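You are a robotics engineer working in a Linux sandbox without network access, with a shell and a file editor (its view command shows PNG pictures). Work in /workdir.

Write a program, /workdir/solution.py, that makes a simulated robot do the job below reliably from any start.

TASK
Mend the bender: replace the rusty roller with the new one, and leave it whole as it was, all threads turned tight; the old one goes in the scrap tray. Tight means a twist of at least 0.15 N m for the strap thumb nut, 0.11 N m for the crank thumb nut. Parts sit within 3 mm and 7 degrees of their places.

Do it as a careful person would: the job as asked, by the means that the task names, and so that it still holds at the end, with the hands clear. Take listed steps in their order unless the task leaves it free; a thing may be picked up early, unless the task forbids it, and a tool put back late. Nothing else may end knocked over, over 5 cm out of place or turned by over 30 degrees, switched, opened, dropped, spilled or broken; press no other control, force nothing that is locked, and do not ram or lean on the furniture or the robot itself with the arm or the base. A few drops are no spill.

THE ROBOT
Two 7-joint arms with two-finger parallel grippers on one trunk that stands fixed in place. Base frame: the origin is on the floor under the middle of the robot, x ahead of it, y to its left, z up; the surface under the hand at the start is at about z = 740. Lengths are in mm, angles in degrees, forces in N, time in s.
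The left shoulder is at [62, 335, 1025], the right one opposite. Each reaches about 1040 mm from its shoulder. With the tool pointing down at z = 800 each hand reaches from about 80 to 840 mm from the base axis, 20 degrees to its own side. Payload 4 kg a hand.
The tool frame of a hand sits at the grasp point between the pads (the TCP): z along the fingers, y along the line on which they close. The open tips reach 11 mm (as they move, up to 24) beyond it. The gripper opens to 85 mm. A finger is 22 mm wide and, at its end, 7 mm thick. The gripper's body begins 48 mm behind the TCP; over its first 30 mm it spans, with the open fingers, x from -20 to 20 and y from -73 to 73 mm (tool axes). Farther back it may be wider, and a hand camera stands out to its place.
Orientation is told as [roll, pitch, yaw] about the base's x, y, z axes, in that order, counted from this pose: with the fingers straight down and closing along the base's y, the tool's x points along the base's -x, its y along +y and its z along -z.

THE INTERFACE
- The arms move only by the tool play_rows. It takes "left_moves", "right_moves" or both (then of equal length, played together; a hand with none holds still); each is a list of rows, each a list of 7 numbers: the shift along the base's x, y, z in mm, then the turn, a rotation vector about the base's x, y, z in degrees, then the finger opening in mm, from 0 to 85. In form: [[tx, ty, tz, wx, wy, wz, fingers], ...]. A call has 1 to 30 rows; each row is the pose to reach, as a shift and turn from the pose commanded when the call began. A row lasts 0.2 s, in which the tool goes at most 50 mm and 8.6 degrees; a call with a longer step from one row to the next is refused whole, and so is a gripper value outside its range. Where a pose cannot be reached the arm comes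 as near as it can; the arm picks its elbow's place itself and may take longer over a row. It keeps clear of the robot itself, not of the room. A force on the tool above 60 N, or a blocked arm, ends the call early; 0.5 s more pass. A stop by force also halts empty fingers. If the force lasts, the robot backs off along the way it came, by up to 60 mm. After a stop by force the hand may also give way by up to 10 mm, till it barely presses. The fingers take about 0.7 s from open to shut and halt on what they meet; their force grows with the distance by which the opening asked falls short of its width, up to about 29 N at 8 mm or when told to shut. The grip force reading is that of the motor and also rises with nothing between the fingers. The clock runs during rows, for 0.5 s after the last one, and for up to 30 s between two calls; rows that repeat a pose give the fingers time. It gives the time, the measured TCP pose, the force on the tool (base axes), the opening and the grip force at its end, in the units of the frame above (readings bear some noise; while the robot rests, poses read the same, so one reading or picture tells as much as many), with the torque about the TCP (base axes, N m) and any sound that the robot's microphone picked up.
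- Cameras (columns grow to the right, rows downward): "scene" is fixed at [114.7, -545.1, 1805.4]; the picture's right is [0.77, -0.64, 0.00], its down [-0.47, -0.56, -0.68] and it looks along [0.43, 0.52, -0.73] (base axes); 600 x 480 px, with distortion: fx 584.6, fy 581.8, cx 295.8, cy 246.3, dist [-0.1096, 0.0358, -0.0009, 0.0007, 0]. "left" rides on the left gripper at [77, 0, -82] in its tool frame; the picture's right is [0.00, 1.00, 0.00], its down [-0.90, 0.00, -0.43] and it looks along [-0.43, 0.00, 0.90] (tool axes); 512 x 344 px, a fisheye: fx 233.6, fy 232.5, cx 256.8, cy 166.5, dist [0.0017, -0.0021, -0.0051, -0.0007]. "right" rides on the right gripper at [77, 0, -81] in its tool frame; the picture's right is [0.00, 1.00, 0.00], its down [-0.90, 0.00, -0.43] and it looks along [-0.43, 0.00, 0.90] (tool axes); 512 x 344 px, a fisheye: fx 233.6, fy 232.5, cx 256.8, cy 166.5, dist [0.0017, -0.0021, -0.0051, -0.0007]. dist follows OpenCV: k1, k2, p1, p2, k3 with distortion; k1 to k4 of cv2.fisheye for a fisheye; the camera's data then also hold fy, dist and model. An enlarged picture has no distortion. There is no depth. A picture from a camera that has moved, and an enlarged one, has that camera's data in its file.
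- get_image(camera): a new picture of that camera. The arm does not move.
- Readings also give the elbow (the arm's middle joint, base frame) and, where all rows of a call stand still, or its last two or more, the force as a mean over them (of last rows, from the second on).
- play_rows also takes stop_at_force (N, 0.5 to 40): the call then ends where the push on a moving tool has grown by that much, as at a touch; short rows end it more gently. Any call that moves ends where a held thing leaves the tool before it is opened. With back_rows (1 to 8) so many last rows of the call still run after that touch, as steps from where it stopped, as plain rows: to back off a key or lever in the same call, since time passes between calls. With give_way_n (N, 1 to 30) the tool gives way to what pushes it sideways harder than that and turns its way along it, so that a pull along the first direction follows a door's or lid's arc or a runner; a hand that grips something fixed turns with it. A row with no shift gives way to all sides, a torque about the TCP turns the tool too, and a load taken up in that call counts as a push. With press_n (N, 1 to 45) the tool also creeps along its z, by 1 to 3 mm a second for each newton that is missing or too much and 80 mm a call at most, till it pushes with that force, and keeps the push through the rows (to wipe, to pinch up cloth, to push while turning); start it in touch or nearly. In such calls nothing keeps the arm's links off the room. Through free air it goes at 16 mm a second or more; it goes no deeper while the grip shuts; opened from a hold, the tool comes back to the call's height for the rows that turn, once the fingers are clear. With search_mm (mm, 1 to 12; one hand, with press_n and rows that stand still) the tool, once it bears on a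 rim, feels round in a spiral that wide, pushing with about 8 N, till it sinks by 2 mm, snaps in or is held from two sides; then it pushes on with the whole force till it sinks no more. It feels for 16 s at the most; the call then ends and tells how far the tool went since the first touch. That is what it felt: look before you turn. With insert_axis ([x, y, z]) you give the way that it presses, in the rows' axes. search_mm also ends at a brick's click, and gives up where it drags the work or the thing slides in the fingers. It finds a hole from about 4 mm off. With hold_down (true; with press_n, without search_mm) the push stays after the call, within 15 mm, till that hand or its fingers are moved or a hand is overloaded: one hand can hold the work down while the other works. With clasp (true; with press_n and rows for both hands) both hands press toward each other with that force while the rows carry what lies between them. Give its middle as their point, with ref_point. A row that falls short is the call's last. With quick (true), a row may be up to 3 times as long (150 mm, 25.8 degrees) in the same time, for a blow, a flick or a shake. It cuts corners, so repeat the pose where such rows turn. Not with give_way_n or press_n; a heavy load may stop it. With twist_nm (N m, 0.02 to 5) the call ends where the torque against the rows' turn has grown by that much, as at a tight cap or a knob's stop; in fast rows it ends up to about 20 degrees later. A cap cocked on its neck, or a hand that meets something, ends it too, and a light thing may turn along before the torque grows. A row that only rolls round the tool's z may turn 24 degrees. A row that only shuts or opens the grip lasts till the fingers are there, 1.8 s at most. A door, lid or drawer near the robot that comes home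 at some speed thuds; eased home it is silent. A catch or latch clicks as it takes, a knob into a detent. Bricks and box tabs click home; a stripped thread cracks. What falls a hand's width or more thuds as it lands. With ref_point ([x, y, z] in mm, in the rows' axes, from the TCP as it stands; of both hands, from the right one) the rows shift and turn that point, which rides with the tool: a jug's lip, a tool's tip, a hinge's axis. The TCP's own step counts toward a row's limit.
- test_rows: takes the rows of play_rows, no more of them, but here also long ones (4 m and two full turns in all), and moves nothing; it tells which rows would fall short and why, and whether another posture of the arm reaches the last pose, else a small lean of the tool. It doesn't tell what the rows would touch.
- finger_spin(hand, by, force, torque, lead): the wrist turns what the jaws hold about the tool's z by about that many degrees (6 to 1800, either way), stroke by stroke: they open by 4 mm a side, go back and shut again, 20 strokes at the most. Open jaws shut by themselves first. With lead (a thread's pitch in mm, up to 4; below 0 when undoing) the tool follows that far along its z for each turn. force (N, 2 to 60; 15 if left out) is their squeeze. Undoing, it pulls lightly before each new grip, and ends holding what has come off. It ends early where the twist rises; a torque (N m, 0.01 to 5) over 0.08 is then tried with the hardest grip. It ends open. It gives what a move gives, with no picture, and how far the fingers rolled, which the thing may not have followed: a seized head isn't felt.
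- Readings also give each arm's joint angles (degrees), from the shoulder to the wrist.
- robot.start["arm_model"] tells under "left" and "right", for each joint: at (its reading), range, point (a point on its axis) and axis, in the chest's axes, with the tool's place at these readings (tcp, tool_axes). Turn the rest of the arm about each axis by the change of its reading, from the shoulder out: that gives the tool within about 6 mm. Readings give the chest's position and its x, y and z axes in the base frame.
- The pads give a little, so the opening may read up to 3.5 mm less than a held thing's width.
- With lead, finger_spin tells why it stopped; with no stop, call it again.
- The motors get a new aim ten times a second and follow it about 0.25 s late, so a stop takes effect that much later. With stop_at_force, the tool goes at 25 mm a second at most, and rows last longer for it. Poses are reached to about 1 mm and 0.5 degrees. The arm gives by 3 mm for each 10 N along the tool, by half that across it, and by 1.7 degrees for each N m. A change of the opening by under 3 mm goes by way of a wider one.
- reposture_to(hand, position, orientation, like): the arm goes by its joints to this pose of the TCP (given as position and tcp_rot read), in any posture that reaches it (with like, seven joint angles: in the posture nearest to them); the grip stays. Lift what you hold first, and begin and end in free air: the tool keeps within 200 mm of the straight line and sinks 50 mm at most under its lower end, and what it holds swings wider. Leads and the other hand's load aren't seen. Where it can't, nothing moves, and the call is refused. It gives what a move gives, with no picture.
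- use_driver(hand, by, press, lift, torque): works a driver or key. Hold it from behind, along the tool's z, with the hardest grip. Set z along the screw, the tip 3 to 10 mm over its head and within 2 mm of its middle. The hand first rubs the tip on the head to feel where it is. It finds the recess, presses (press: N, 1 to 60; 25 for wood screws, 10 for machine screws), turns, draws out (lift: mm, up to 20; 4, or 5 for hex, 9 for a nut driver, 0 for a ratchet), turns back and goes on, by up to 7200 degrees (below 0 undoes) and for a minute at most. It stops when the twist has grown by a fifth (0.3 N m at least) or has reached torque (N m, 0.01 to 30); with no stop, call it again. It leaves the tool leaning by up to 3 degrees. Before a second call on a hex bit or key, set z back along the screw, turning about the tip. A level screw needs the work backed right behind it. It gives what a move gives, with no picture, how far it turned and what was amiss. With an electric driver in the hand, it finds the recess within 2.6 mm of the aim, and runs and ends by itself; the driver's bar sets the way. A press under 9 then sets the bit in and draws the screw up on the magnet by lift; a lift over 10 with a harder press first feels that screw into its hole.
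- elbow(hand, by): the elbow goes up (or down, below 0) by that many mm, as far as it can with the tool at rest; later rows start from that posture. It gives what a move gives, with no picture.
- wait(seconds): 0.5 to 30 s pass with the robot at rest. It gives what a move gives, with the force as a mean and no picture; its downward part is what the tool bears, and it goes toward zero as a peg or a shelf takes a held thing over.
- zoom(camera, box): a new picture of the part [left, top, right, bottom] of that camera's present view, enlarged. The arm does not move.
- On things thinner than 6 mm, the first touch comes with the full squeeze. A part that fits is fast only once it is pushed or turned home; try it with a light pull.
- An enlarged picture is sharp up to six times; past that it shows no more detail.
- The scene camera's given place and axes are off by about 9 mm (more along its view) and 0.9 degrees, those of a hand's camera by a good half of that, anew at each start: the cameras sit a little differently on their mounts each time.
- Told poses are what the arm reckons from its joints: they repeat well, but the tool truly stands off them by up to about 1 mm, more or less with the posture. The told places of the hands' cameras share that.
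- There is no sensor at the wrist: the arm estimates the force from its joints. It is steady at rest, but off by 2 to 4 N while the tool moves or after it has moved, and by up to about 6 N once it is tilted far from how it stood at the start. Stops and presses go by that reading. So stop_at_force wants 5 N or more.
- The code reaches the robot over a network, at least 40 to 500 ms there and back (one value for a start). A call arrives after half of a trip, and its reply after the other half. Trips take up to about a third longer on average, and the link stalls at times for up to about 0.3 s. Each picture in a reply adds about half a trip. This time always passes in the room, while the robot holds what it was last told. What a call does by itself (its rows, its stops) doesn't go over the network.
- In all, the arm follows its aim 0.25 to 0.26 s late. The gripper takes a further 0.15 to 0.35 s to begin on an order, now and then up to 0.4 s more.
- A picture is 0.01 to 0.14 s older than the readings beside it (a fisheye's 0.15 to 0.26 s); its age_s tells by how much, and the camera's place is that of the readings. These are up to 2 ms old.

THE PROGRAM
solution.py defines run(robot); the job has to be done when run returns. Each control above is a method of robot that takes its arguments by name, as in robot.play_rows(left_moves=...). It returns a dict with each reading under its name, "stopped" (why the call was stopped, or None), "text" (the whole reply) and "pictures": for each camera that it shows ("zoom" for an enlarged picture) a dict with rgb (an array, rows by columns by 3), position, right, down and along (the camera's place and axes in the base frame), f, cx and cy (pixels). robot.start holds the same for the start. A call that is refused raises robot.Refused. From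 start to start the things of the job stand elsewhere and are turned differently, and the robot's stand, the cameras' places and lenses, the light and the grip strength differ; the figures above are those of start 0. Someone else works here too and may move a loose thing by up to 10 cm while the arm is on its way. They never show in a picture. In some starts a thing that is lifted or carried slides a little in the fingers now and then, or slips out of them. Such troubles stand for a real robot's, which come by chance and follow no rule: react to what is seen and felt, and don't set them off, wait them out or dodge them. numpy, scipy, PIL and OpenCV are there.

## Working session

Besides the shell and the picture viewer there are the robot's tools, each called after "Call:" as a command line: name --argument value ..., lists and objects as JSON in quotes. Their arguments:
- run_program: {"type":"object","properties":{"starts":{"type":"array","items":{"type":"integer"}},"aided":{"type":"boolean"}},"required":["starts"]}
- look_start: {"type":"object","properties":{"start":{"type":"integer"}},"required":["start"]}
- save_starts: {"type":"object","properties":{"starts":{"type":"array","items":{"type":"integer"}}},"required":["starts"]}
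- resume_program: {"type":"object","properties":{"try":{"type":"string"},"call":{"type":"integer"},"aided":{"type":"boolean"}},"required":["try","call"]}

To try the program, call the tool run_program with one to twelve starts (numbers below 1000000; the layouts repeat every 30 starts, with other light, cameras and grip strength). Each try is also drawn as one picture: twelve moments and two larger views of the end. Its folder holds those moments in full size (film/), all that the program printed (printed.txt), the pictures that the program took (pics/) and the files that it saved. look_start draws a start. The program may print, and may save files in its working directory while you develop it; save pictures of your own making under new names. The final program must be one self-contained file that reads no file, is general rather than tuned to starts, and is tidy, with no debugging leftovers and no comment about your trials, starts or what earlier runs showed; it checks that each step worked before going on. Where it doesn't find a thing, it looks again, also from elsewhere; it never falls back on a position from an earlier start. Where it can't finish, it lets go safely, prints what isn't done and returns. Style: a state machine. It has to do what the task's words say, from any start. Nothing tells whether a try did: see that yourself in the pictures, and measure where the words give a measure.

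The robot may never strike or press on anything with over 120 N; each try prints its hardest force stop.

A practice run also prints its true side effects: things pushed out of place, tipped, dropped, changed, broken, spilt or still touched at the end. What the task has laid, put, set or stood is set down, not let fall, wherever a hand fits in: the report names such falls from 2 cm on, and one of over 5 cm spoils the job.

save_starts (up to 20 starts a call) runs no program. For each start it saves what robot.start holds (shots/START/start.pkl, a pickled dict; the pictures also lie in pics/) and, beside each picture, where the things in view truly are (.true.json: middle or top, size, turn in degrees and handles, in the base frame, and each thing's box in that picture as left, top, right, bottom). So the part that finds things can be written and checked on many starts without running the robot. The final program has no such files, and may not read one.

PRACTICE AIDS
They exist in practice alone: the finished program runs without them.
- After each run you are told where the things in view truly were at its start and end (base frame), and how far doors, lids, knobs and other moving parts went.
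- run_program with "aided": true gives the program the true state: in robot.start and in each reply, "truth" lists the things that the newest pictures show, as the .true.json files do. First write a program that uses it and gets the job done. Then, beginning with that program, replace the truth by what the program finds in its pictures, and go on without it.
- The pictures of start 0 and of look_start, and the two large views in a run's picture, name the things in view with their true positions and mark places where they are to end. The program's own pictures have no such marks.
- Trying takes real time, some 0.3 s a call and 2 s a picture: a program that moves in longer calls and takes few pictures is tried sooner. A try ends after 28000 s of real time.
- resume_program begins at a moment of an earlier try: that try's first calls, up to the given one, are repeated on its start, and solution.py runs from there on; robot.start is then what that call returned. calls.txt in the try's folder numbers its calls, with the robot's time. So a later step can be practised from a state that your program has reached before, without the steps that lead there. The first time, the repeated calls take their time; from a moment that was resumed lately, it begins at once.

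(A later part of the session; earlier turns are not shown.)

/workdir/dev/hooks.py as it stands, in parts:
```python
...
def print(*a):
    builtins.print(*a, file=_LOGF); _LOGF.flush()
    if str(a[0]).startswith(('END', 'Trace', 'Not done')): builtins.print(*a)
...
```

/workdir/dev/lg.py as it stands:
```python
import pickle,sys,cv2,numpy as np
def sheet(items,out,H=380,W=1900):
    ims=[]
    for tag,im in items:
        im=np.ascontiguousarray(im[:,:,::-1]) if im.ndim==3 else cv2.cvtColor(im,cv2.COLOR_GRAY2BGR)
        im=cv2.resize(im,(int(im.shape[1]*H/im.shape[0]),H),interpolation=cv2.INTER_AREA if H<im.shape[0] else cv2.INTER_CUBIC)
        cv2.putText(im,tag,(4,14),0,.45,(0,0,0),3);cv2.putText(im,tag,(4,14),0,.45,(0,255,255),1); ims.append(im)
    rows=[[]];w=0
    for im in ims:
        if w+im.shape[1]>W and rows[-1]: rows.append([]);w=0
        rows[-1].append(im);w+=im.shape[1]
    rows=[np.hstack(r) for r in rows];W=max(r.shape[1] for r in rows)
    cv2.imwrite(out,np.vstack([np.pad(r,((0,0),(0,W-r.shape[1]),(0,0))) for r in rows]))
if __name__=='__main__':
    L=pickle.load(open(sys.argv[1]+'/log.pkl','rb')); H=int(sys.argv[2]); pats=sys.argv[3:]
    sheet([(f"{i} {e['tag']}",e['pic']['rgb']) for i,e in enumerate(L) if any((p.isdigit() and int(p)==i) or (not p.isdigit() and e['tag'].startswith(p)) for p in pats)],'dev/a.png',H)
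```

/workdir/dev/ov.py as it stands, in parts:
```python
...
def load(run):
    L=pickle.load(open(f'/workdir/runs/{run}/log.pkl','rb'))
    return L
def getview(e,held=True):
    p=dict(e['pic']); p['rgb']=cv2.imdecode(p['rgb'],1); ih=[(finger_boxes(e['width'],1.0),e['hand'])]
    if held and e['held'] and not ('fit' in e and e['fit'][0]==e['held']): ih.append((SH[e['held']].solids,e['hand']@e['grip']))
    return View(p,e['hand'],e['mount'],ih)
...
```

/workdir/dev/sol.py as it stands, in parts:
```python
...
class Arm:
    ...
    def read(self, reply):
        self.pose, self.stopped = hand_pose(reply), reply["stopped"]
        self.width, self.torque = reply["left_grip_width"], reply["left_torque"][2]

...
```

```bash
cd /workdir/dev; cat > drops.py <<'EOF'
exec(open('/workdir/dev/ov.py').read().split("if __name__")[0])
def drops(run='018', starts=(1,4,5,7,8,10,12,14,16,17,19,20)):
    for s in starts:
        L=load(f'{run}_start{s}')
        for i,e in enumerate(L):
            if 'drop' in e and e['drop'][1]['centre'][2]>700:
                close=[c for c in L[i+1:i+3] if 'mid' in c]
                yield dict(id=f'{s}#{i}',name=e['drop'][0],truth=e['drop'][1],over=e,close=close)
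EOF
python3 - <<'EOF'
exec(open('drops.py').read())
ims=[]
for d in drops():
    if d['id'] in ('1#10','1#16','4#20','8#20','8#24','10#28','10#40','19#10','20#30','14#24','5#41','17#18'):
        for c in d['close']: ims.append((d['id'],getview(c).rgb))
print(len(ims)); sheet(ims,'/workdir/dev/a.png',230)
EOF
grep -B5 -A6 'slipped' ../runs/018_start1/log.txt | cut -c1-150
```

```text
24
433s c160 survey right strap thumb nut
435s c163 take top strap
    see#26 top strap met 0.98 at [545.4,109.8,794.0] yaw 89.8 tilt 0 err [-0.6,-0.2,0.1] dyaw -0.2 tilt 0
    see#27 top strap met 0.97 at [545.7,109.8,794.0] yaw 89.7 tilt 0 err [-0.3,-0.2,0.1] dyaw -0.3 tilt 0
447s c172 lift top strap
Mishap: the top strap slipped out of the fingers.
450s c173 get_clear top strap
456s c176 survey top strap
    search top strap
    see#29 top strap met 0.98 at [545.8,110.6,794.1] yaw 90.7 tilt 0 err [-0.2,0.6,0.2] dyaw -0.3 tilt 0
466s c182 take top strap
    see#30 top strap met 0.99 at [545.7,110.3,794.1] yaw 90.7 tilt 0 err [-0.3,0.3,0.2] dyaw -0.3 tilt 0
```

View /workdir/dev/a.png

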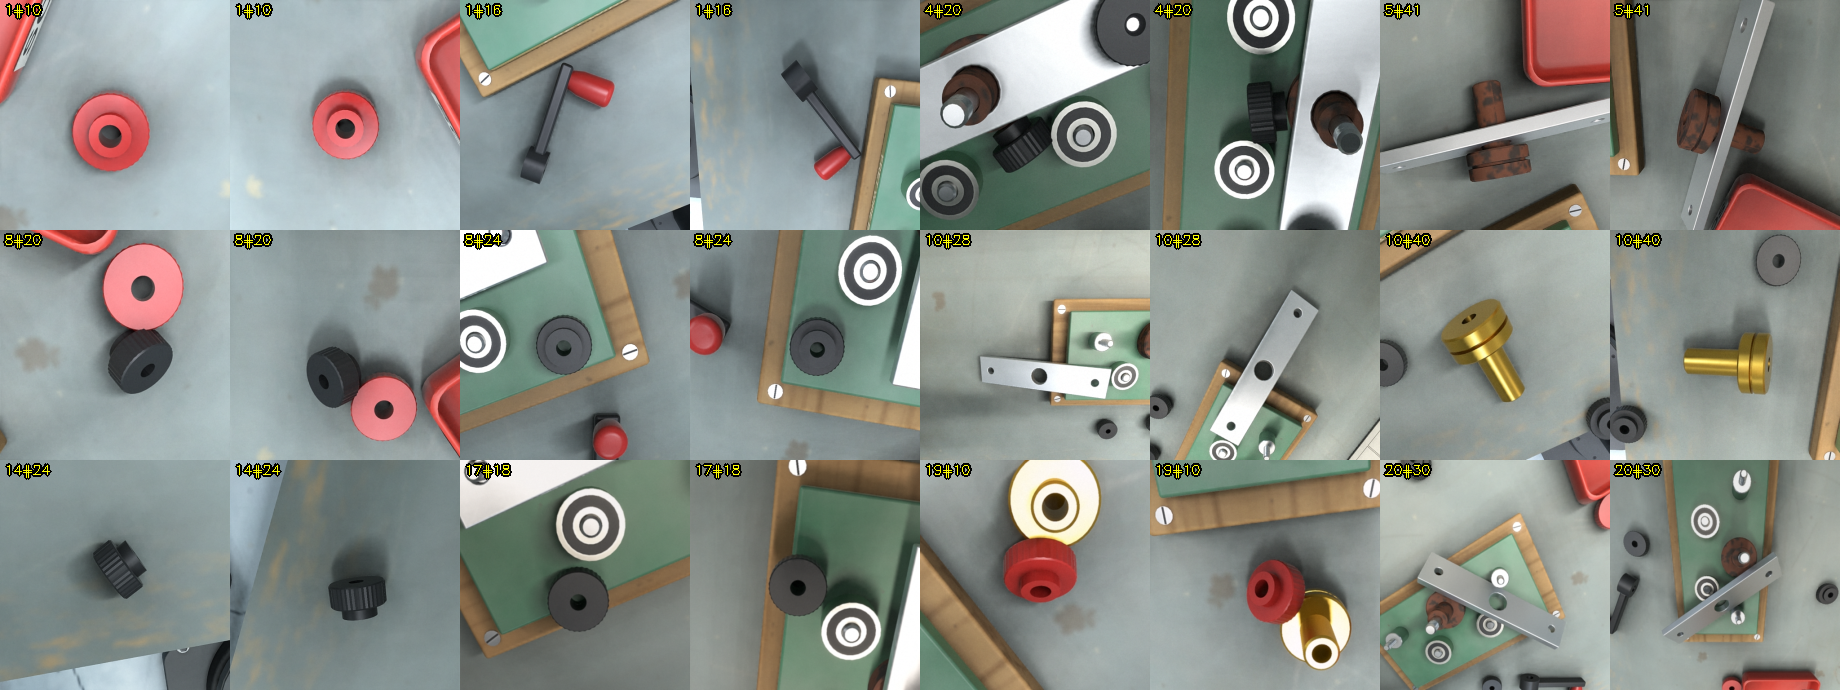

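```bash
cd /workdir; ls; ls dev src; wc -l src/*; cat dev/build.sh; cat dev/rep.sh; cat dev/ed.py
```

```text
dev
pics
runs
shots
solution.py
src
start0
dev:
a.png
b.png
build.sh
cal1.pkl
cal4.pkl
cal5.pkl
cal9.pkl
drops.py
ed.py
hooks.py
lg.py
lib0.py
lib1.py
m0.png
m12.png
m18.png
m24.png
m6.png
mech.py
mont.py
ortho.py
ov.py
rep.sh
show.py
sol.py
t1.py
t2.py
t3.py
t4.py
t5.py
t6.py
t7.py
t8.py
tab.py
vt.py
x1.py
x2.py

src:
0_head.py
a_geom.py
b_view.py
c_things.py
d_arm.py
e_scene.py
f_job.py
   27 src/0_head.py
  180 src/a_geom.py
  209 src/b_view.py
   88 src/c_things.py
  134 src/d_arm.py
  273 src/e_scene.py
  438 src/f_job.py
 1349 total
#!/bin/bash
cd /workdir
cat src/0_head.py src/a_geom.py src/b_view.py src/c_things.py src/d_arm.py src/e_scene.py src/f_job.py > dev/sol.py
if [ "$1" = final ]; then cp dev/sol.py solution.py; else cat dev/sol.py dev/hooks.py $2 > solution.py; fi
python3 -c "import ast;ast.parse(open('solution.py').read())" && wc -l solution.py
#!/bin/bash
# rep.sh RUN : short report
for d in $(ls -d /workdir/runs/$1_start* | sort -t t -k4 -n); do
  echo "== ${d##*/}: twist $(grep '^    twist' $d/log.txt | awk '{printf "%s ",$2}') | $(grep -c 'turn_crank' $d/log.txt) turns, $(grep -c spiral $d/log.txt) spirals, $(( $(grep -c '    search' $d/log.txt) - 2 )) searches, slid $(grep 'hand#' $d/log.txt | sed 's/.*slid \[\([^]]*\)\].*/\1/' | awk -F, '{m=sqrt($1*$1+$3*$3); if(m>2||$5*$5>4) printf "%.1f/%.0f° ",m,$5}')"
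  grep 'Mishap\|Trace\|Error' $d/log.txt | uniq -c | cut -c5-120 | head -${2:-6}
done
def sub(path, a, b):
    path='/workdir/'+path; s=open(path).read(); assert s.count(a)==1, (path,s.count(a),a); open(path,'w').write(s.replace(a,b))
def between(path, a, b, new):
    path='/workdir/'+path; s=open(path).read(); i=s.index(a); j=s.index(b,i); open(path,'w').write(s[:i]+new+s[j:])
```

```bash
cd /workdir; cat src/0_head* src/a_geom* src/b_view*
```

```text
"""Mends the bender: takes it apart, swaps the rusty roller for the new one and builds it up again.

The left arm does the work. Its camera finds things by laying the outlines of simple models on the
pictures' edges. Poses are 4x4 matrices in the base frame; lengths are in mm, angles in degrees.
A hand's pose has its origin at the TCP, z up along the tool, y along the closing line and the camera at -x.
"""
import functools
import itertools
import math

import cv2
import numpy as np
from scipy.spatial import cKDTree
from scipy.spatial.transform import Rotation

BENCH = 740.0       # height of the bench
TIP = 23.8          # how far the nearly shut fingers reach beyond the TCP
WRIST = 309.5       # from the TCP back to the wrist
REACH = 265, 722    # usable distance of the wrist from the shoulder
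TWIST = -70, 180    # a stroke's ends, as the hand's yaw from its natural one
TURNS = 6           # turns of a thumb nut from the thread's start to its seat
CRANK_DRAG = 5      # how far the tightening nut turns the crank along
SKIN = 0.25         # depth within a solid from which it hides a point
EDGE = 0.025        # contrast of a faint edge
DARK = 25           # brightness below which a picture is mostly grain


# ---------------------------------------------------------------- geometry

def turn(axis, degrees):
    """4x4 rotation about a named axis."""
    T = np.eye(4)
    T[:3, :3] = Rotation.from_euler(axis, degrees, degrees=True).as_matrix()
    return T


def shift(x=0.0, y=0.0, z=0.0):
    T = np.eye(4)
    T[:3, 3] = x, y, z
    return T


def small_motion(q):
    """4x4 from a shift (mm) and a rotation vector (degrees)."""
    T = shift(*q[:3])
    T[:3, :3] = Rotation.from_rotvec(q[3:6], degrees=True).as_matrix()
    return T


def raised(T, height):
    return shift(z=height) @ T


def apply(T, points):
    return np.asarray(points, float) @ T[:3, :3].T + T[:3, 3]


def rotvec(T):
    return Rotation.from_matrix(T[:3, :3]).as_rotvec(degrees=True)


def yaw_of(T):
    return math.degrees(math.atan2(T[1, 0] - T[0, 1], T[0, 0] + T[1, 1]))


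def tilt_of(T):
    return math.degrees(math.acos(np.clip(T[2, 2], -1, 1)))


def apart(A, B):
    """Level distance between two poses."""
    return float(np.linalg.norm(A[:2, 3] - B[:2, 3]))


def wrap(degrees, period=360.0):
    return (degrees + period / 2) % period - period / 2


def grid(*axes):
    return np.stack(np.meshgrid(*axes, indexing="ij"), -1).reshape(-1, len(axes))


def span(half, step):
    n = round(half / step)
    return np.arange(-n, n + 1) * step


def line(a, b, spacing):
    """Points along a segment, and their tangents."""
    a, b = np.array(a, float), np.array(b, float)
    length = np.linalg.norm(b - a)
    n = max(2, round(length / spacing))
    return a + (np.arange(n)[:, None] + 0.5) / n * (b - a), np.tile((b - a) / length, (n, 1))


def circle(r, centre, spacing):
    """Points along a level circle, and their tangents."""
    a = np.linspace(0, 2 * np.pi, max(12, round(2 * np.pi * r / spacing)), endpoint=False)
    return (np.c_[r * np.cos(a), r * np.sin(a), 0 * a] + centre, np.c_[-np.sin(a), np.cos(a), 0 * a])


def slab(start, way, low, high):
    """Range of t for which start + t * way lies between low and high."""
    way = np.where(np.abs(way) < 1e-9, 1e-9, way)
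    a, b = (low - start) / way, (high - start) / way
    return np.minimum(a, b), np.maximum(a, b)


class Ring:
    """A circular edge on a level face: a bore's mouth or a marking."""

    def __init__(self, r, z, x=0.0, y=0.0):
        self.r, self.centre = r, (x, y, z)

    def edges(self, eye, spacing):
        return [circle(self.r, self.centre, spacing)]

    def hides(self, points, eye):
        return np.zeros(len(points), bool)

    def fill(self, spacing):
        return np.empty((0, 3))


class Cylinder:
    """An upright cylinder; rims names the heights at which it shows a circular edge."""

    def __init__(self, r, low, high, x=0.0, y=0.0, rims=None, sides=True):
        self.r, self.low, self.high, self.xy = r, low, high, np.array([x, y])
        self.rims, self.sides = (low, high) if rims is None else rims, sides

    def edges(self, eye, spacing):
        found = [circle(self.r, (*self.xy, z), spacing) for z in self.rims]
        to_eye = eye[:2] - self.xy
        far = np.linalg.norm(to_eye)
        if self.sides and far > 1.5 * self.r:
            for side in (-1, 1):
                a = math.atan2(to_eye[1], to_eye[0]) + side * math.acos(self.r / far)
                xy = self.xy + self.r * np.array([math.cos(a), math.sin(a)])
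                found.append(line((*xy, self.low), (*xy, self.high), spacing))
        return found

    def hides(self, points, eye):
        way, p = eye - points, points[:, :2] - self.xy
        t0, t1 = slab(points[:, 2], way[:, 2], self.low + SKIN, self.high - SKIN)
        a = (way[:, :2] ** 2).sum(1) + 1e-9
        b = (p * way[:, :2]).sum(1)
        root = np.sqrt(np.maximum(b * b - a * ((p * p).sum(1) - (self.r - SKIN) ** 2), 0))
        return np.maximum(np.maximum(t0, (-b - root) / a), 0) < np.minimum(t1, (root - b) / a)

    def fill(self, spacing):
        heights = np.linspace(self.low, self.high, 2 + int((self.high - self.low) / spacing))
        return np.vstack([circle(self.r, (*self.xy, z), spacing)[0] for z in heights])


class Box:
    """A box along the axes that shows the edges of its top."""

    def __init__(self, low, high):
        self.low, self.high = np.array(low, float), np.array(high, float)
        self.corners = grid(*zip(self.low, self.high))

    def edges(self, eye, spacing):
        top = self.corners[[1, 3, 7, 5]]
        return [line(a, b, spacing) for a, b in zip(top, np.roll(top, 1, 0))]

    def hides(self, points, eye):
        t0, t1 = slab(points, eye - points, self.low + SKIN, self.high - SKIN)
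        return np.maximum(t0.max(1), 0) < t1.min(1)

    def fill(self, spacing):
        return grid(*(np.linspace(a, b, 2 + int((b - a) / spacing)) for a, b in zip(self.low, self.high)))

    def distance(self, points):
        """To the nearest of the points; below 0 where one is inside."""
        beyond = np.maximum(self.low - points, points - self.high)
        return (np.linalg.norm(np.maximum(beyond, 0), axis=1) + np.minimum(beyond.max(1), 0)).min()


class Wall(Box):
    """A box that shows only the outer edge of its top."""

    def edges(self, eye, spacing):
        return [max(super().edges(eye, spacing), key=lambda edge: np.abs(edge[0][:, :2]).max(1).mean())]


def corners(boxes):
    return np.vstack([box.corners for box in boxes])


def outline(solids, T, eye, spacing, others=()):
    """The edges of solids at pose T that the eye sees: points and tangents in the solids' frame.

    others lists (solids, pose) of things that may hide them.
    """
    local_eye = apply(np.linalg.inv(T), eye)
    pieces = [e for s in solids for e in s.edges(local_eye, spacing)]
    points, tangents = np.vstack([p for p, _ in pieces]), np.vstack([t for _, t in pieces])
    seen = np.ones(len(points), bool)
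    for group, pose in [(solids, T), *others]:
        back = np.linalg.inv(pose)
        there, eye_there = apply(back @ T, points), apply(back, eye)
        for solid in group:
            seen &= ~solid.hides(there, eye_there)
    return points[seen], tangents[seen]


# ---------------------------------------------------------------- pictures

def told_camera(picture):
    pose = shift(*picture["position"])
    pose[:3, :3] = Rotation.from_matrix(np.c_[picture["right"], picture["down"], picture["along"]]).as_matrix()
    return pose


class View:
    """A picture of the hand's camera; mount is the camera's pose on the hand.

    in_hand lists (solids, pose) of the fingers and of what they hold, which hide other things.
    """

    def __init__(self, picture, hand, mount, in_hand=()):
        self.rgb = np.ascontiguousarray(picture["rgb"][:, :, :3])
        self.hand, self.pose, self.in_hand = hand, hand @ mount, in_hand
        self.focal = np.array([picture["f"], picture.get("fy", picture["f"])])
        self.centre = np.array([picture["cx"], picture["cy"]])
        self.fisheye = picture.get("model") == "fisheye"
        self.dist = picture.get("dist")

    @property
    def eye(self):
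        return self.pose[:3, 3]

    def project(self, points):
        p = (np.asarray(points, float) - self.eye) @ self.pose[:3, :3]
        if not self.fisheye:
            return self.centre + self.focal * p[..., :2] / np.maximum(p[..., 2:], 1e-3)
        r = np.maximum(np.hypot(p[..., 0], p[..., 1]), 1e-9)
        angle = np.minimum(np.arctan2(r, p[..., 2]), 1.4)
        angle = angle * (1 + sum(k * angle ** (2 * i + 2) for i, k in enumerate(self.dist)))
        return self.centre + self.focal * p[..., :2] * (angle / r)[..., None]

    def shows(self, pixels):
        inside = ((pixels > 2) & (pixels < np.array(self.rgb.shape[1::-1]) - 3)).all(-1)
        if self.fisheye:
            inside &= np.linalg.norm((pixels - self.centre) / self.focal, axis=-1) < 1.05
        return inside

    def scale(self, point):
        """Pixels to the mm at a point."""
        across = np.cross(point - self.eye, self.pose[:3, 1])
        return np.linalg.norm(self.project(point + across / np.linalg.norm(across)) - self.project(point))

    def smooth(self):
        return cv2.GaussianBlur(self.rgb.astype(np.float32), (0, 0), 0.9)

    def tone(self):
        """Log colour, in which an edge is as strong in the shade as in the light."""
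        return np.log(self.smooth + DARK)

    def slopes(self):
        """Edge direction, as a doubled angle, times the edge's strength squared."""
        gx, gy = (cv2.Sobel(self.tone, cv2.CV_32F, *d, scale=1 / 8) for d in ((1, 0), (0, 1)))
        return np.dstack([(gx * gx - gy * gy).sum(2), 2 * (gx * gy).sum(2)])

    def edge_field(self, reach):
        """The slopes spread over reach pixels, with all clear edges alike in strength."""
        field = cv2.GaussianBlur(self.slopes, (0, 0), max(reach / 2, 0.6)) * max(reach / 2, 1)
        return field / (np.linalg.norm(field, axis=2, keepdims=True) + EDGE ** 2)

    def normals(self, points, tangents):
        pixels = self.project(points)
        along = self.project(points + 0.2 * tangents) - pixels
        along /= np.linalg.norm(along, axis=-1, keepdims=True) + 1e-9
        return pixels, np.stack([-along[..., 1], along[..., 0]], -1)

    def nearest_edges(self, pixels, normals, reach):
        """For each pixel, the offset to the best edge along its normal, and that edge's weight."""
        reach = max(reach, 2.0)
        steps, along = span(reach + 1, 0.5), normals[:, ::-1] * (1, -1)
        at = pixels[:, None] + steps[:, None] * normals[:, None]
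        profile = np.mean([cv2.remap(self.smooth, (at + k * along[:, None]).astype(np.float32), None,
                                     cv2.INTER_LINEAR, borderMode=cv2.BORDER_REPLICATE)
                           for k in span(3, 1.5)], 0)
        slope = np.linalg.norm(profile[:, 2:] - profile[:, :-2], axis=2)
        left, mid, right, steps = slope[:, :-2], slope[:, 1:-1], slope[:, 2:], steps[2:-2]
        contrast = mid / (profile[:, 2:-2].mean(2) + DARK)
        merit = np.where((mid >= left) & (mid > right), contrast / (contrast + 3 * EDGE), 0)
        merit = merit * np.exp(-0.5 * (steps / (0.6 * reach)) ** 2)
        best = np.arange(len(pixels)), merit.argmax(1)
        left, mid, right, contrast = left[best], mid[best], right[best], contrast[best]
        offset = steps[best[1]] + 0.25 * (right - left) / np.maximum(2 * mid - left - right, 1e-6)
        weight = contrast ** 2 / (contrast ** 2 + EDGE ** 2) * (merit[best] > 0)
        return np.where(merit[best] > 0, offset, 0), weight


def sample(image, pixels):
    at = np.rint(pixels).astype(int)
    return image[np.clip(at[..., 1], 0, image.shape[0] - 1), np.clip(at[..., 0], 0, image.shape[1] - 1)]


def moved(T, motion):
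    """T after a shift and a turn about its own origin, both told along the base's axes."""
    return shift(*T[:3, 3]) @ small_motion(motion) @ shift(*-T[:3, 3]) @ T


def rate_poses(view, solids, T, motions, reach, others=()):
    """How well the outline lies on the picture's edges after each of the motions."""
    points, tangents = outline(solids, T, view.eye, max(2.0, reach), [*others, *view.in_hand])
    if len(points) < 8:
        return np.zeros(len(motions))
    field, marks = view.edge_field(reach * view.scale(T[:3, 3])), []
    for batch in np.array_split(motions, 1 + len(motions) // 2000):
        R = (Rotation.from_rotvec(batch[:, 3:], degrees=True).as_matrix() @ T[:3, :3]).transpose(0, 2, 1)
        pixels, n = view.normals(points @ R + (T[:3, 3] + batch[:, :3])[:, None], tangents @ R)
        f = sample(field, pixels)
        match = f[..., 0] * (n[..., 0] ** 2 - n[..., 1] ** 2) + f[..., 1] * 2 * n[..., 0] * n[..., 1]
        marks.append((match * view.shows(pixels)).mean(1))
    return np.concatenate(marks)


def fit_edges(place, sigma, reaches, spacing=1.0):
    """Fits parameters so that outlines lie on the pictures' edges.

    place(q) sets the views' cameras and lists (view, solids, pose, others); sigma tells how far each
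    parameter may be from 0 (0: held). Gives the parameters and the share of the outline that is met.
    """
    sigma = np.array(sigma, float)
    free, q = np.flatnonzero(sigma), np.zeros(len(sigma))
    for reach in reaches:
        models, normals, targets, weights, scales = {}, [], [], [], []
        for index, (view, solids, T, others) in enumerate(place(q)):
            points, tangents = outline(solids, T, view.eye, spacing, others)
            pixels, n = view.normals(apply(T, points), tangents @ T[:3, :3].T)
            keep = view.shows(pixels)
            if keep.sum() < 8:
                continue
            scale = view.scale(T[:3, 3])
            offset, weight = view.nearest_edges(pixels[keep], n[keep], reach * scale)
            models[index] = points[keep]
            normals.append(n[keep])
            targets.append((pixels[keep] * n[keep]).sum(1) + offset)
            weights.append(weight)
            scales.append(np.full(len(weight), scale))
        if not models:
            return q, 0.0
        normals, targets, weights, scales = map(np.concatenate, (normals, targets, weights, scales))

        def misfit(q):
            pixels = np.vstack([view.project(apply(T, models[index]))
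                                for index, (view, _, T, _) in enumerate(place(q)) if index in models])
            return ((pixels * normals).sum(1) - targets) / scales

        error = misfit(q)
        J = np.stack([(misfit(q + 0.01 * e) - error) / 0.01 for e in np.eye(len(q))[free]], 1)
        step = np.zeros(len(free))
        for _ in range(6):
            w = weights * spacing / (1 + ((error + J @ step) / (0.35 * reach)) ** 2)
            step = -np.linalg.solve((J.T * w) @ J + np.diag(sigma[free] ** -2.0),
                                    (J.T * w) @ error + q[free] / sigma[free] ** 2)
        q[free] += step
    near = np.abs(misfit(q)) < np.maximum(0.9 * reaches[-1], 1 / scales)
    return q, float(np.mean(near * weights))


def fit_pose(views, solids, T, sigma, reaches, others=()):
    """Refines a pose by a small motion about its origin; gives it with the share of the outline that is met."""
    def place(q):
        return [(view, solids, moved(T, q), [*others, *view.in_hand]) for view in views]

    q, met = fit_edges(place, sigma, reaches)
    return moved(T, q), met


def level_motions(half, step, yaws=(0,)):
    return grid(span(half, step), span(half, step), [0], [0], [0], yaws)


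def colour_mark(view, shape, poses):
    """How well the shape's colour stands out from its surroundings at each of the poses, from 0 to 1."""
    shade = view.tone @ shape.colour.astype(np.float32)
    found, seen = [], np.ones(len(poses), bool)
    for points in (shape.inside, shape.outside):
        pixels = view.project(points @ poses[:, :3, :3].transpose(0, 2, 1) + poses[:, None, :3, 3])
        found.append(sample(shade, pixels))
        seen &= view.shows(pixels).mean(1) > 0.8
    inside, outside = found
    contrast = np.maximum(inside.mean(1) - 0.5 * inside.std(1) - np.quantile(outside, 0.65, axis=1), 0)
    return np.tanh(1.5 * contrast) * seen


def likely_poses(view, shape, spots, others=(), count=10):
    """Where a shape may rest on one of the spots: (mark, pose), the best first."""
    found = []
    for rest in shape.rests:
        period = shape.period or 360 * (abs(rest[2, 2]) < 0.9)
        yaws = np.arange(0, period or 1, 10)
        poses = np.repeat([turn("z", yaw) @ rest for yaw in yaws], len(spots), 0)
        poses[:, :3, 3] += np.tile(spots, (len(yaws), 1))
        marks = np.concatenate([colour_mark(view, shape, batch)
                                for batch in np.array_split(poses, 1 + len(poses) // 20000)])
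        for _ in range(count):
            guess, colour = poses[marks.argmax()], marks.max()
            if colour < 0.25:
                break
            marks[(np.linalg.norm(poses[:, :3, 3] - guess[:3, 3], axis=1) < 20)
                  & ((poses[:, :3, :3] * guess[:3, :3]).sum((1, 2)) > 2.7)] = 0
            motions = level_motions(12, 2, span(15, 3) if period else [0])
            edges = rate_poses(view, shape.solids, guess, motions, 3.0, others)
            found.append((colour * edges.max(), moved(guess, motions[edges.argmax()])))
    return sorted(found, key=lambda entry: -entry[0])
```

```bash
cd /workdir; cat src/c_things* src/d_arm*
```

```text
# ---------------------------------------------------------------- the things

class Shape:
    """What a thing looks like and where it is gripped; its origin is the middle of its foot.

    colour weighs the log of red, green and blue so that the points inside stand out from those outside
    by about 1. After a turn by period it looks the same (0: round). The pads bear on contact, their tips
    reach depth beyond it and stay above floor; the opening then reads about width. Its edges show within
    slack of the solids' ones.
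    """

    def __init__(self, solids, colour, inside, outside, period=0, rests=(np.eye(4),),
                 contact=(0, 0, 0), depth=0, floor=0, width=0, slack=0.5):
        self.solids, self.colour, self.inside, self.outside = solids, np.array(colour), inside, outside
        self.period, self.rests, self.slack = period, rests, slack
        self.contact, self.depth, self.floor, self.width = np.array(contact), depth, floor, width
        self.points = np.vstack([solid.fill(6) for solid in solids])


def around(r, z, x=0.0):
    return circle(r, (x, 0, z), r * 0.6)[0]


def thumb_nut(r, collar, bore, colour):
    solids = [Cylinder(collar, 0, 5.3, rims=(0,)), Cylinder(r, 5.3, 15), Ring(bore, 15), Ring(bore, 0)]
    return Shape(solids, colour, around(0.62 * r, 12), around(r + 8, 8),
                 contact=(0, 0, 10), depth=7, floor=2.5, width=1.93 * r)


def roller(colour):
    solids = [Cylinder(17.9, 0.2, 6.2), Cylinder(17.9, 9.6, 15.2), Cylinder(8, 0.2, 50.4, rims=(50.4,)),
              Ring(7, 52), Ring(4.28, 52), Ring(4.28, 0)]
    return Shape(solids, colour, np.vstack([around(13, 14), around(5.5, 45)]), around(27, 8),
                 contact=(0, 0, 41), depth=11, floor=20, width=15)


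RED_NUT = thumb_nut(14.7, 8, 4.28, (2.2, -2.2, 0))
BLACK_NUT = thumb_nut(12.25, 7, 3.29, (-2.2, 0, 0))
BRASS_ROLLER = roller((0, 2.0, -2.0))
RUSTY_ROLLER = roller((3.0, -3.0, 0))
STRAP = Shape(
    [Box((-70.6, -14.6, 0.3), (70.6, 14.6, 7.9)), Ring(8.85, 7.9), Ring(3.85, 7.9, 58), Ring(3.85, 7.9, -58)],
    (1.0, 0, 1.5), grid([-45, -22, 22, 45, 66], [-8, 8], [8]), grid([-55, 0, 55], [-25, 25], [4]),
    period=180, contact=(0, 0, 4), depth=2.7, floor=1.3, width=29.5)
CRANK = Shape(
    [Cylinder(12, 0, 14), Ring(4.28, 14), Box((10, -6.8, 3.5), (68, 6.8, 9)),
     Cylinder(6.2, 11, 26, 62, rims=(11,), sides=False), Cylinder(8.75, 26, 35, 62, rims=(34,))],
    (-2.2, 0, 0), np.vstack([around(8, 14)[::2], grid([18, 26, 34, 42], [0], [11])]),
    np.vstack([grid([22, 40], [-17, 17], [7]), [(0, 21, 7), (0, -21, 7), (-21, 0, 7), (60, 0, 30)]]),
    period=360, rests=[shift(z=0.6) @ turn("y", 3)], contact=(30, 0, 7), depth=5, floor=2, width=13.5)
TRAY = Shape(
    [Wall((-46, y, 0), (46, y + 3, 28.5)) for y in (-55, 52)] + [Wall((x, -46, 0), (x + 3, 46, 28.5)) for x in (-55, 52)],
    (1.6, -1.6, 0), grid([-44, 0, 44], [-44, 0, 44], [20]),
    np.vstack([grid([-68, 68], [-35, 35], [15]), grid([-35, 35], [-68, 68], [15])]), period=90, slack=1.2)
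# The bender's fixed frame has its origin on the bench under the spindle.
FRAME = Shape(
    [Box((-72.5, -99, 0), (36.5, 99, 20)), Box((-61.4, -84, 20), (25, 84, 32)), Cylinder(4, 32, 109, rims=())]
    + [solid for y in (-30, 30) for solid in
       (Cylinder(13, 32, 48, -32.5, y), Ring(10.5, 48, -32.5, y), Ring(6.5, 48, -32.5, y))]
    + [solid for y in (-58, 58) for solid in (Cylinder(8, 32, 54, 0, y), Cylinder(3, 54, 72, 0, y, rims=()))],
    (-4.0, 4.0, 0), grid([-52, -40, -28], [-74, -60, 60, 74], [32]),
    np.vstack([grid([-45, -20, 10], [-92, 92], [20]), [(0, 0, 113), (-60, 0, 120)]]), period=360)

ON_BENDER, JAMMED, LOOSE, IN_HAND, IN_TRAY = "on the bender", "jammed", "loose", "in the hand", "in the tray"


class Thing:
    """A thing of the job. A part has its seat in the bender's frame, on a pin whose top is at the height pin."""

    def __init__(self, name, shape, where=LOOSE, seat=None, pin=0, pitch=0, tight=0):
        self.name, self.shape, self.where, self.seat, self.pin = name, shape, where, seat, pin
        self.pitch, self.tight = pitch, tight
        self.pose = None
        self.checked = self.doubted = False
        self.mishaps = 0


def finger_boxes(opening, inset=0.0):
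    """The two fingers in the hand's frame."""
    inner = opening / 2 - inset
    steps = [(11, 8, -TIP, -14), (11, 18, -14, 14), (19, 36, 14, 48)]
    return [Box((-x, y, low), (x, y + thick, high)) for x, thick, low, high in steps for y in (inner, -inner - thick)]


HAND_BODY = [Box((-20, -73, 48), (20, 73, 78)), Box((-45, -52, 70), (45, 52, 300)),
             Box((-108, -22, 68), (-45, 22, 125))]


# ---------------------------------------------------------------- the arm

class Trouble(Exception):
    """A step did not work out."""


def hand_pose(reply, side="left"):
    pose = shift(*reply[side + "_position"])
    pose[:3, :3] = Rotation.from_euler("xyz", reply[side + "_tcp_rot"], degrees=True).as_matrix()
    return pose


def row(start, end, opening):
    return [*map(float, end[:3, 3] - start[:3, 3]), *map(float, rotvec(end @ np.linalg.inv(start))), float(opening)]


class Arm:
    """The left arm: aim is the pose last commanded, pose the one last measured."""

    def __init__(self, robot):
        self.robot, start = robot, robot.start
        self.shoulder = start["chest position"] + np.dot(start["arm_model"]["left"]["point"][1], start["chest axes"])
        self.opening = 85.0
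        self.read(start)
        self.aim = self.pose
        self.lens = start["pictures"]["left"]
        self.mount = np.linalg.inv(self.pose) @ told_camera(self.lens)

    def read(self, reply):
        self.pose, self.stopped = hand_pose(reply), reply["stopped"]
        self.width, self.torque = reply["left_grip_width"], reply["left_torque"][2]

    def natural_yaw(self, T):
        """The yaw at which the last joint is at its middle: the camera is on the far side."""
        dx, dy = T[:2, 3] - self.shoulder[:2]
        return 180 + math.degrees(math.atan2(dy, dx))

    def twist(self, T):
        return wrap(yaw_of(T) - self.natural_yaw(T) - 65) + 65

    def facing(self, T, twist=0.0, lean=0.0):
        """The hand at T's place; a lean above 0 lifts the camera."""
        return shift(*T[:3, 3]) @ turn("z", self.natural_yaw(T) + twist) @ turn("y", lean)

    def path(self, start, end, step=45.0):
        """Poses a row apart; the hand never turns through the last joint's stop."""
        ends = []
        for T in (start, end):
            yaw = self.natural_yaw(T) + self.twist(T)
            ends.append(np.r_[T[:3, 3], rotvec(T @ turn("z", -yaw)), yaw])
        change = ends[1] - ends[0]
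        count = max(np.linalg.norm(change[:3]) / step, (np.linalg.norm(change[3:6]) + abs(change[6])) / 8)
        return [small_motion(q) @ turn("z", q[6]) for q in np.linspace(*ends, 2 + int(count))[1:]]

    def send(self, rows, end, **options):
        self.read(self.robot.play_rows(left_moves=rows, **options))
        self.aim, self.opening = self.pose if self.stopped else end, rows[-1][6]
        if self.stopped and not options:
            raise Trouble(f"the arm was stopped ({self.stopped})")

    def play(self, poses, opening=None, **options):
        opening = self.opening if opening is None else opening
        for first in range(0, len(poses), 20):
            batch = poses[first:first + 20]
            self.send([row(self.aim, T, opening) for T in batch], batch[-1], **options)
            if self.stopped:
                break

    def go(self, *corners, opening=None):
        """Moves through free air and comes to rest."""
        poses = [self.aim]
        for corner in corners:
            if not np.allclose(corner, poses[-1], atol=1e-3):
                poses += self.path(poses[-1], corner)
        self.play(poses[1:] + poses[-1:], opening)

    def home_in(self, target):
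        """Comes down on target in short steps that take out the arm's error without reversing its joints."""
        for height, gain in ((6, 1.0), (3, 0.7), (0, 0.6)):
            error = np.array(row(self.aim, self.pose, 0)[:6])
            self.aim = moved(self.aim, gain * error)
            self.play(self.path(self.aim, raised(target, height)))

    def feel(self, target, force):
        """Moves slowly toward target till something resists; tells whether something did."""
        self.play(self.path(self.aim, target, step=5.0), stop_at_force=force)
        return bool(self.stopped)

    def feel_for_hole(self):
        self.send([[0.0] * 7] * 2, self.aim, press_n=8, search_mm=4, insert_axis=[0, 0, -1])
        self.aim = self.pose

    def set_fingers(self, opening):
        self.play([self.aim], opening)

    def roll(self, angle, rise=0.0, step=24.0, opening=None, **options):
        """Turns the upright hand about its own axis; the fingers go to opening first."""
        rows = [] if opening is None else [[0.0] * 6 + [float(opening)]]
        opening = self.opening if opening is None else opening
        shares = np.linspace(0, 1, 1 + math.ceil(abs(angle) / step))[1:]
        rows += [[0.0, 0.0, float(rise * k), 0.0, 0.0, float(angle * k), float(opening)] for k in shares]
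        self.send(rows, raised(self.aim, rise) @ turn("z", angle), **options)

    def straighten(self, target):
        """Goes to target with the elbow upright and the last joint at its middle."""
        swing = 180 - self.natural_yaw(target)
        angles = Rotation.from_matrix(target[:3, :3]).as_euler("xyz", degrees=True)
        self.read(self.robot.reposture_to(hand="left", position=target[:3, 3].tolist(), orientation=angles.tolist(),
                                          like=[float(swing), 40, 0, 80, 0, 60, 0]))
        self.aim = self.pose
        if self.stopped:
            raise Trouble(f"the arm was stopped ({self.stopped})")

    def picture(self, points=None):
        """The camera's whole view, or an enlargement of the part of it that holds the points."""
        if points is None:
            return self.robot.get_image(camera="left")["pictures"]["left"]
        pixels = View(self.lens, self.pose, self.mount).project(points)
        size = np.array(self.lens["rgb"].shape[1::-1])
        half = np.clip(np.ptp(pixels, axis=0).max() / 2 + 14, 44, 150)
        middle = np.clip((pixels.min(0) + pixels.max(0)) / 2, half, size - half)
        box = [int(v) for v in (*(middle - half), *(middle + half))]
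        return self.robot.zoom(camera="left", box=box)["pictures"]["zoom"]


def park_right_arm(robot):
    """Takes the right hand out of the way, turning its last joint away from the stop."""
    start = hand_pose(robot.start, "right")
    way = np.array([350, -340, 1100]) - start[:3, 3]
    yaw = -math.copysign(40, robot.start["right_joint angles"][6])
    shares = np.linspace(0, 1, 7 + int(np.linalg.norm(way) / 45))[1:]
    robot.play_rows(right_moves=[[*map(float, way * k), 0, 0, float(yaw * k), 85] for k in shares])
```

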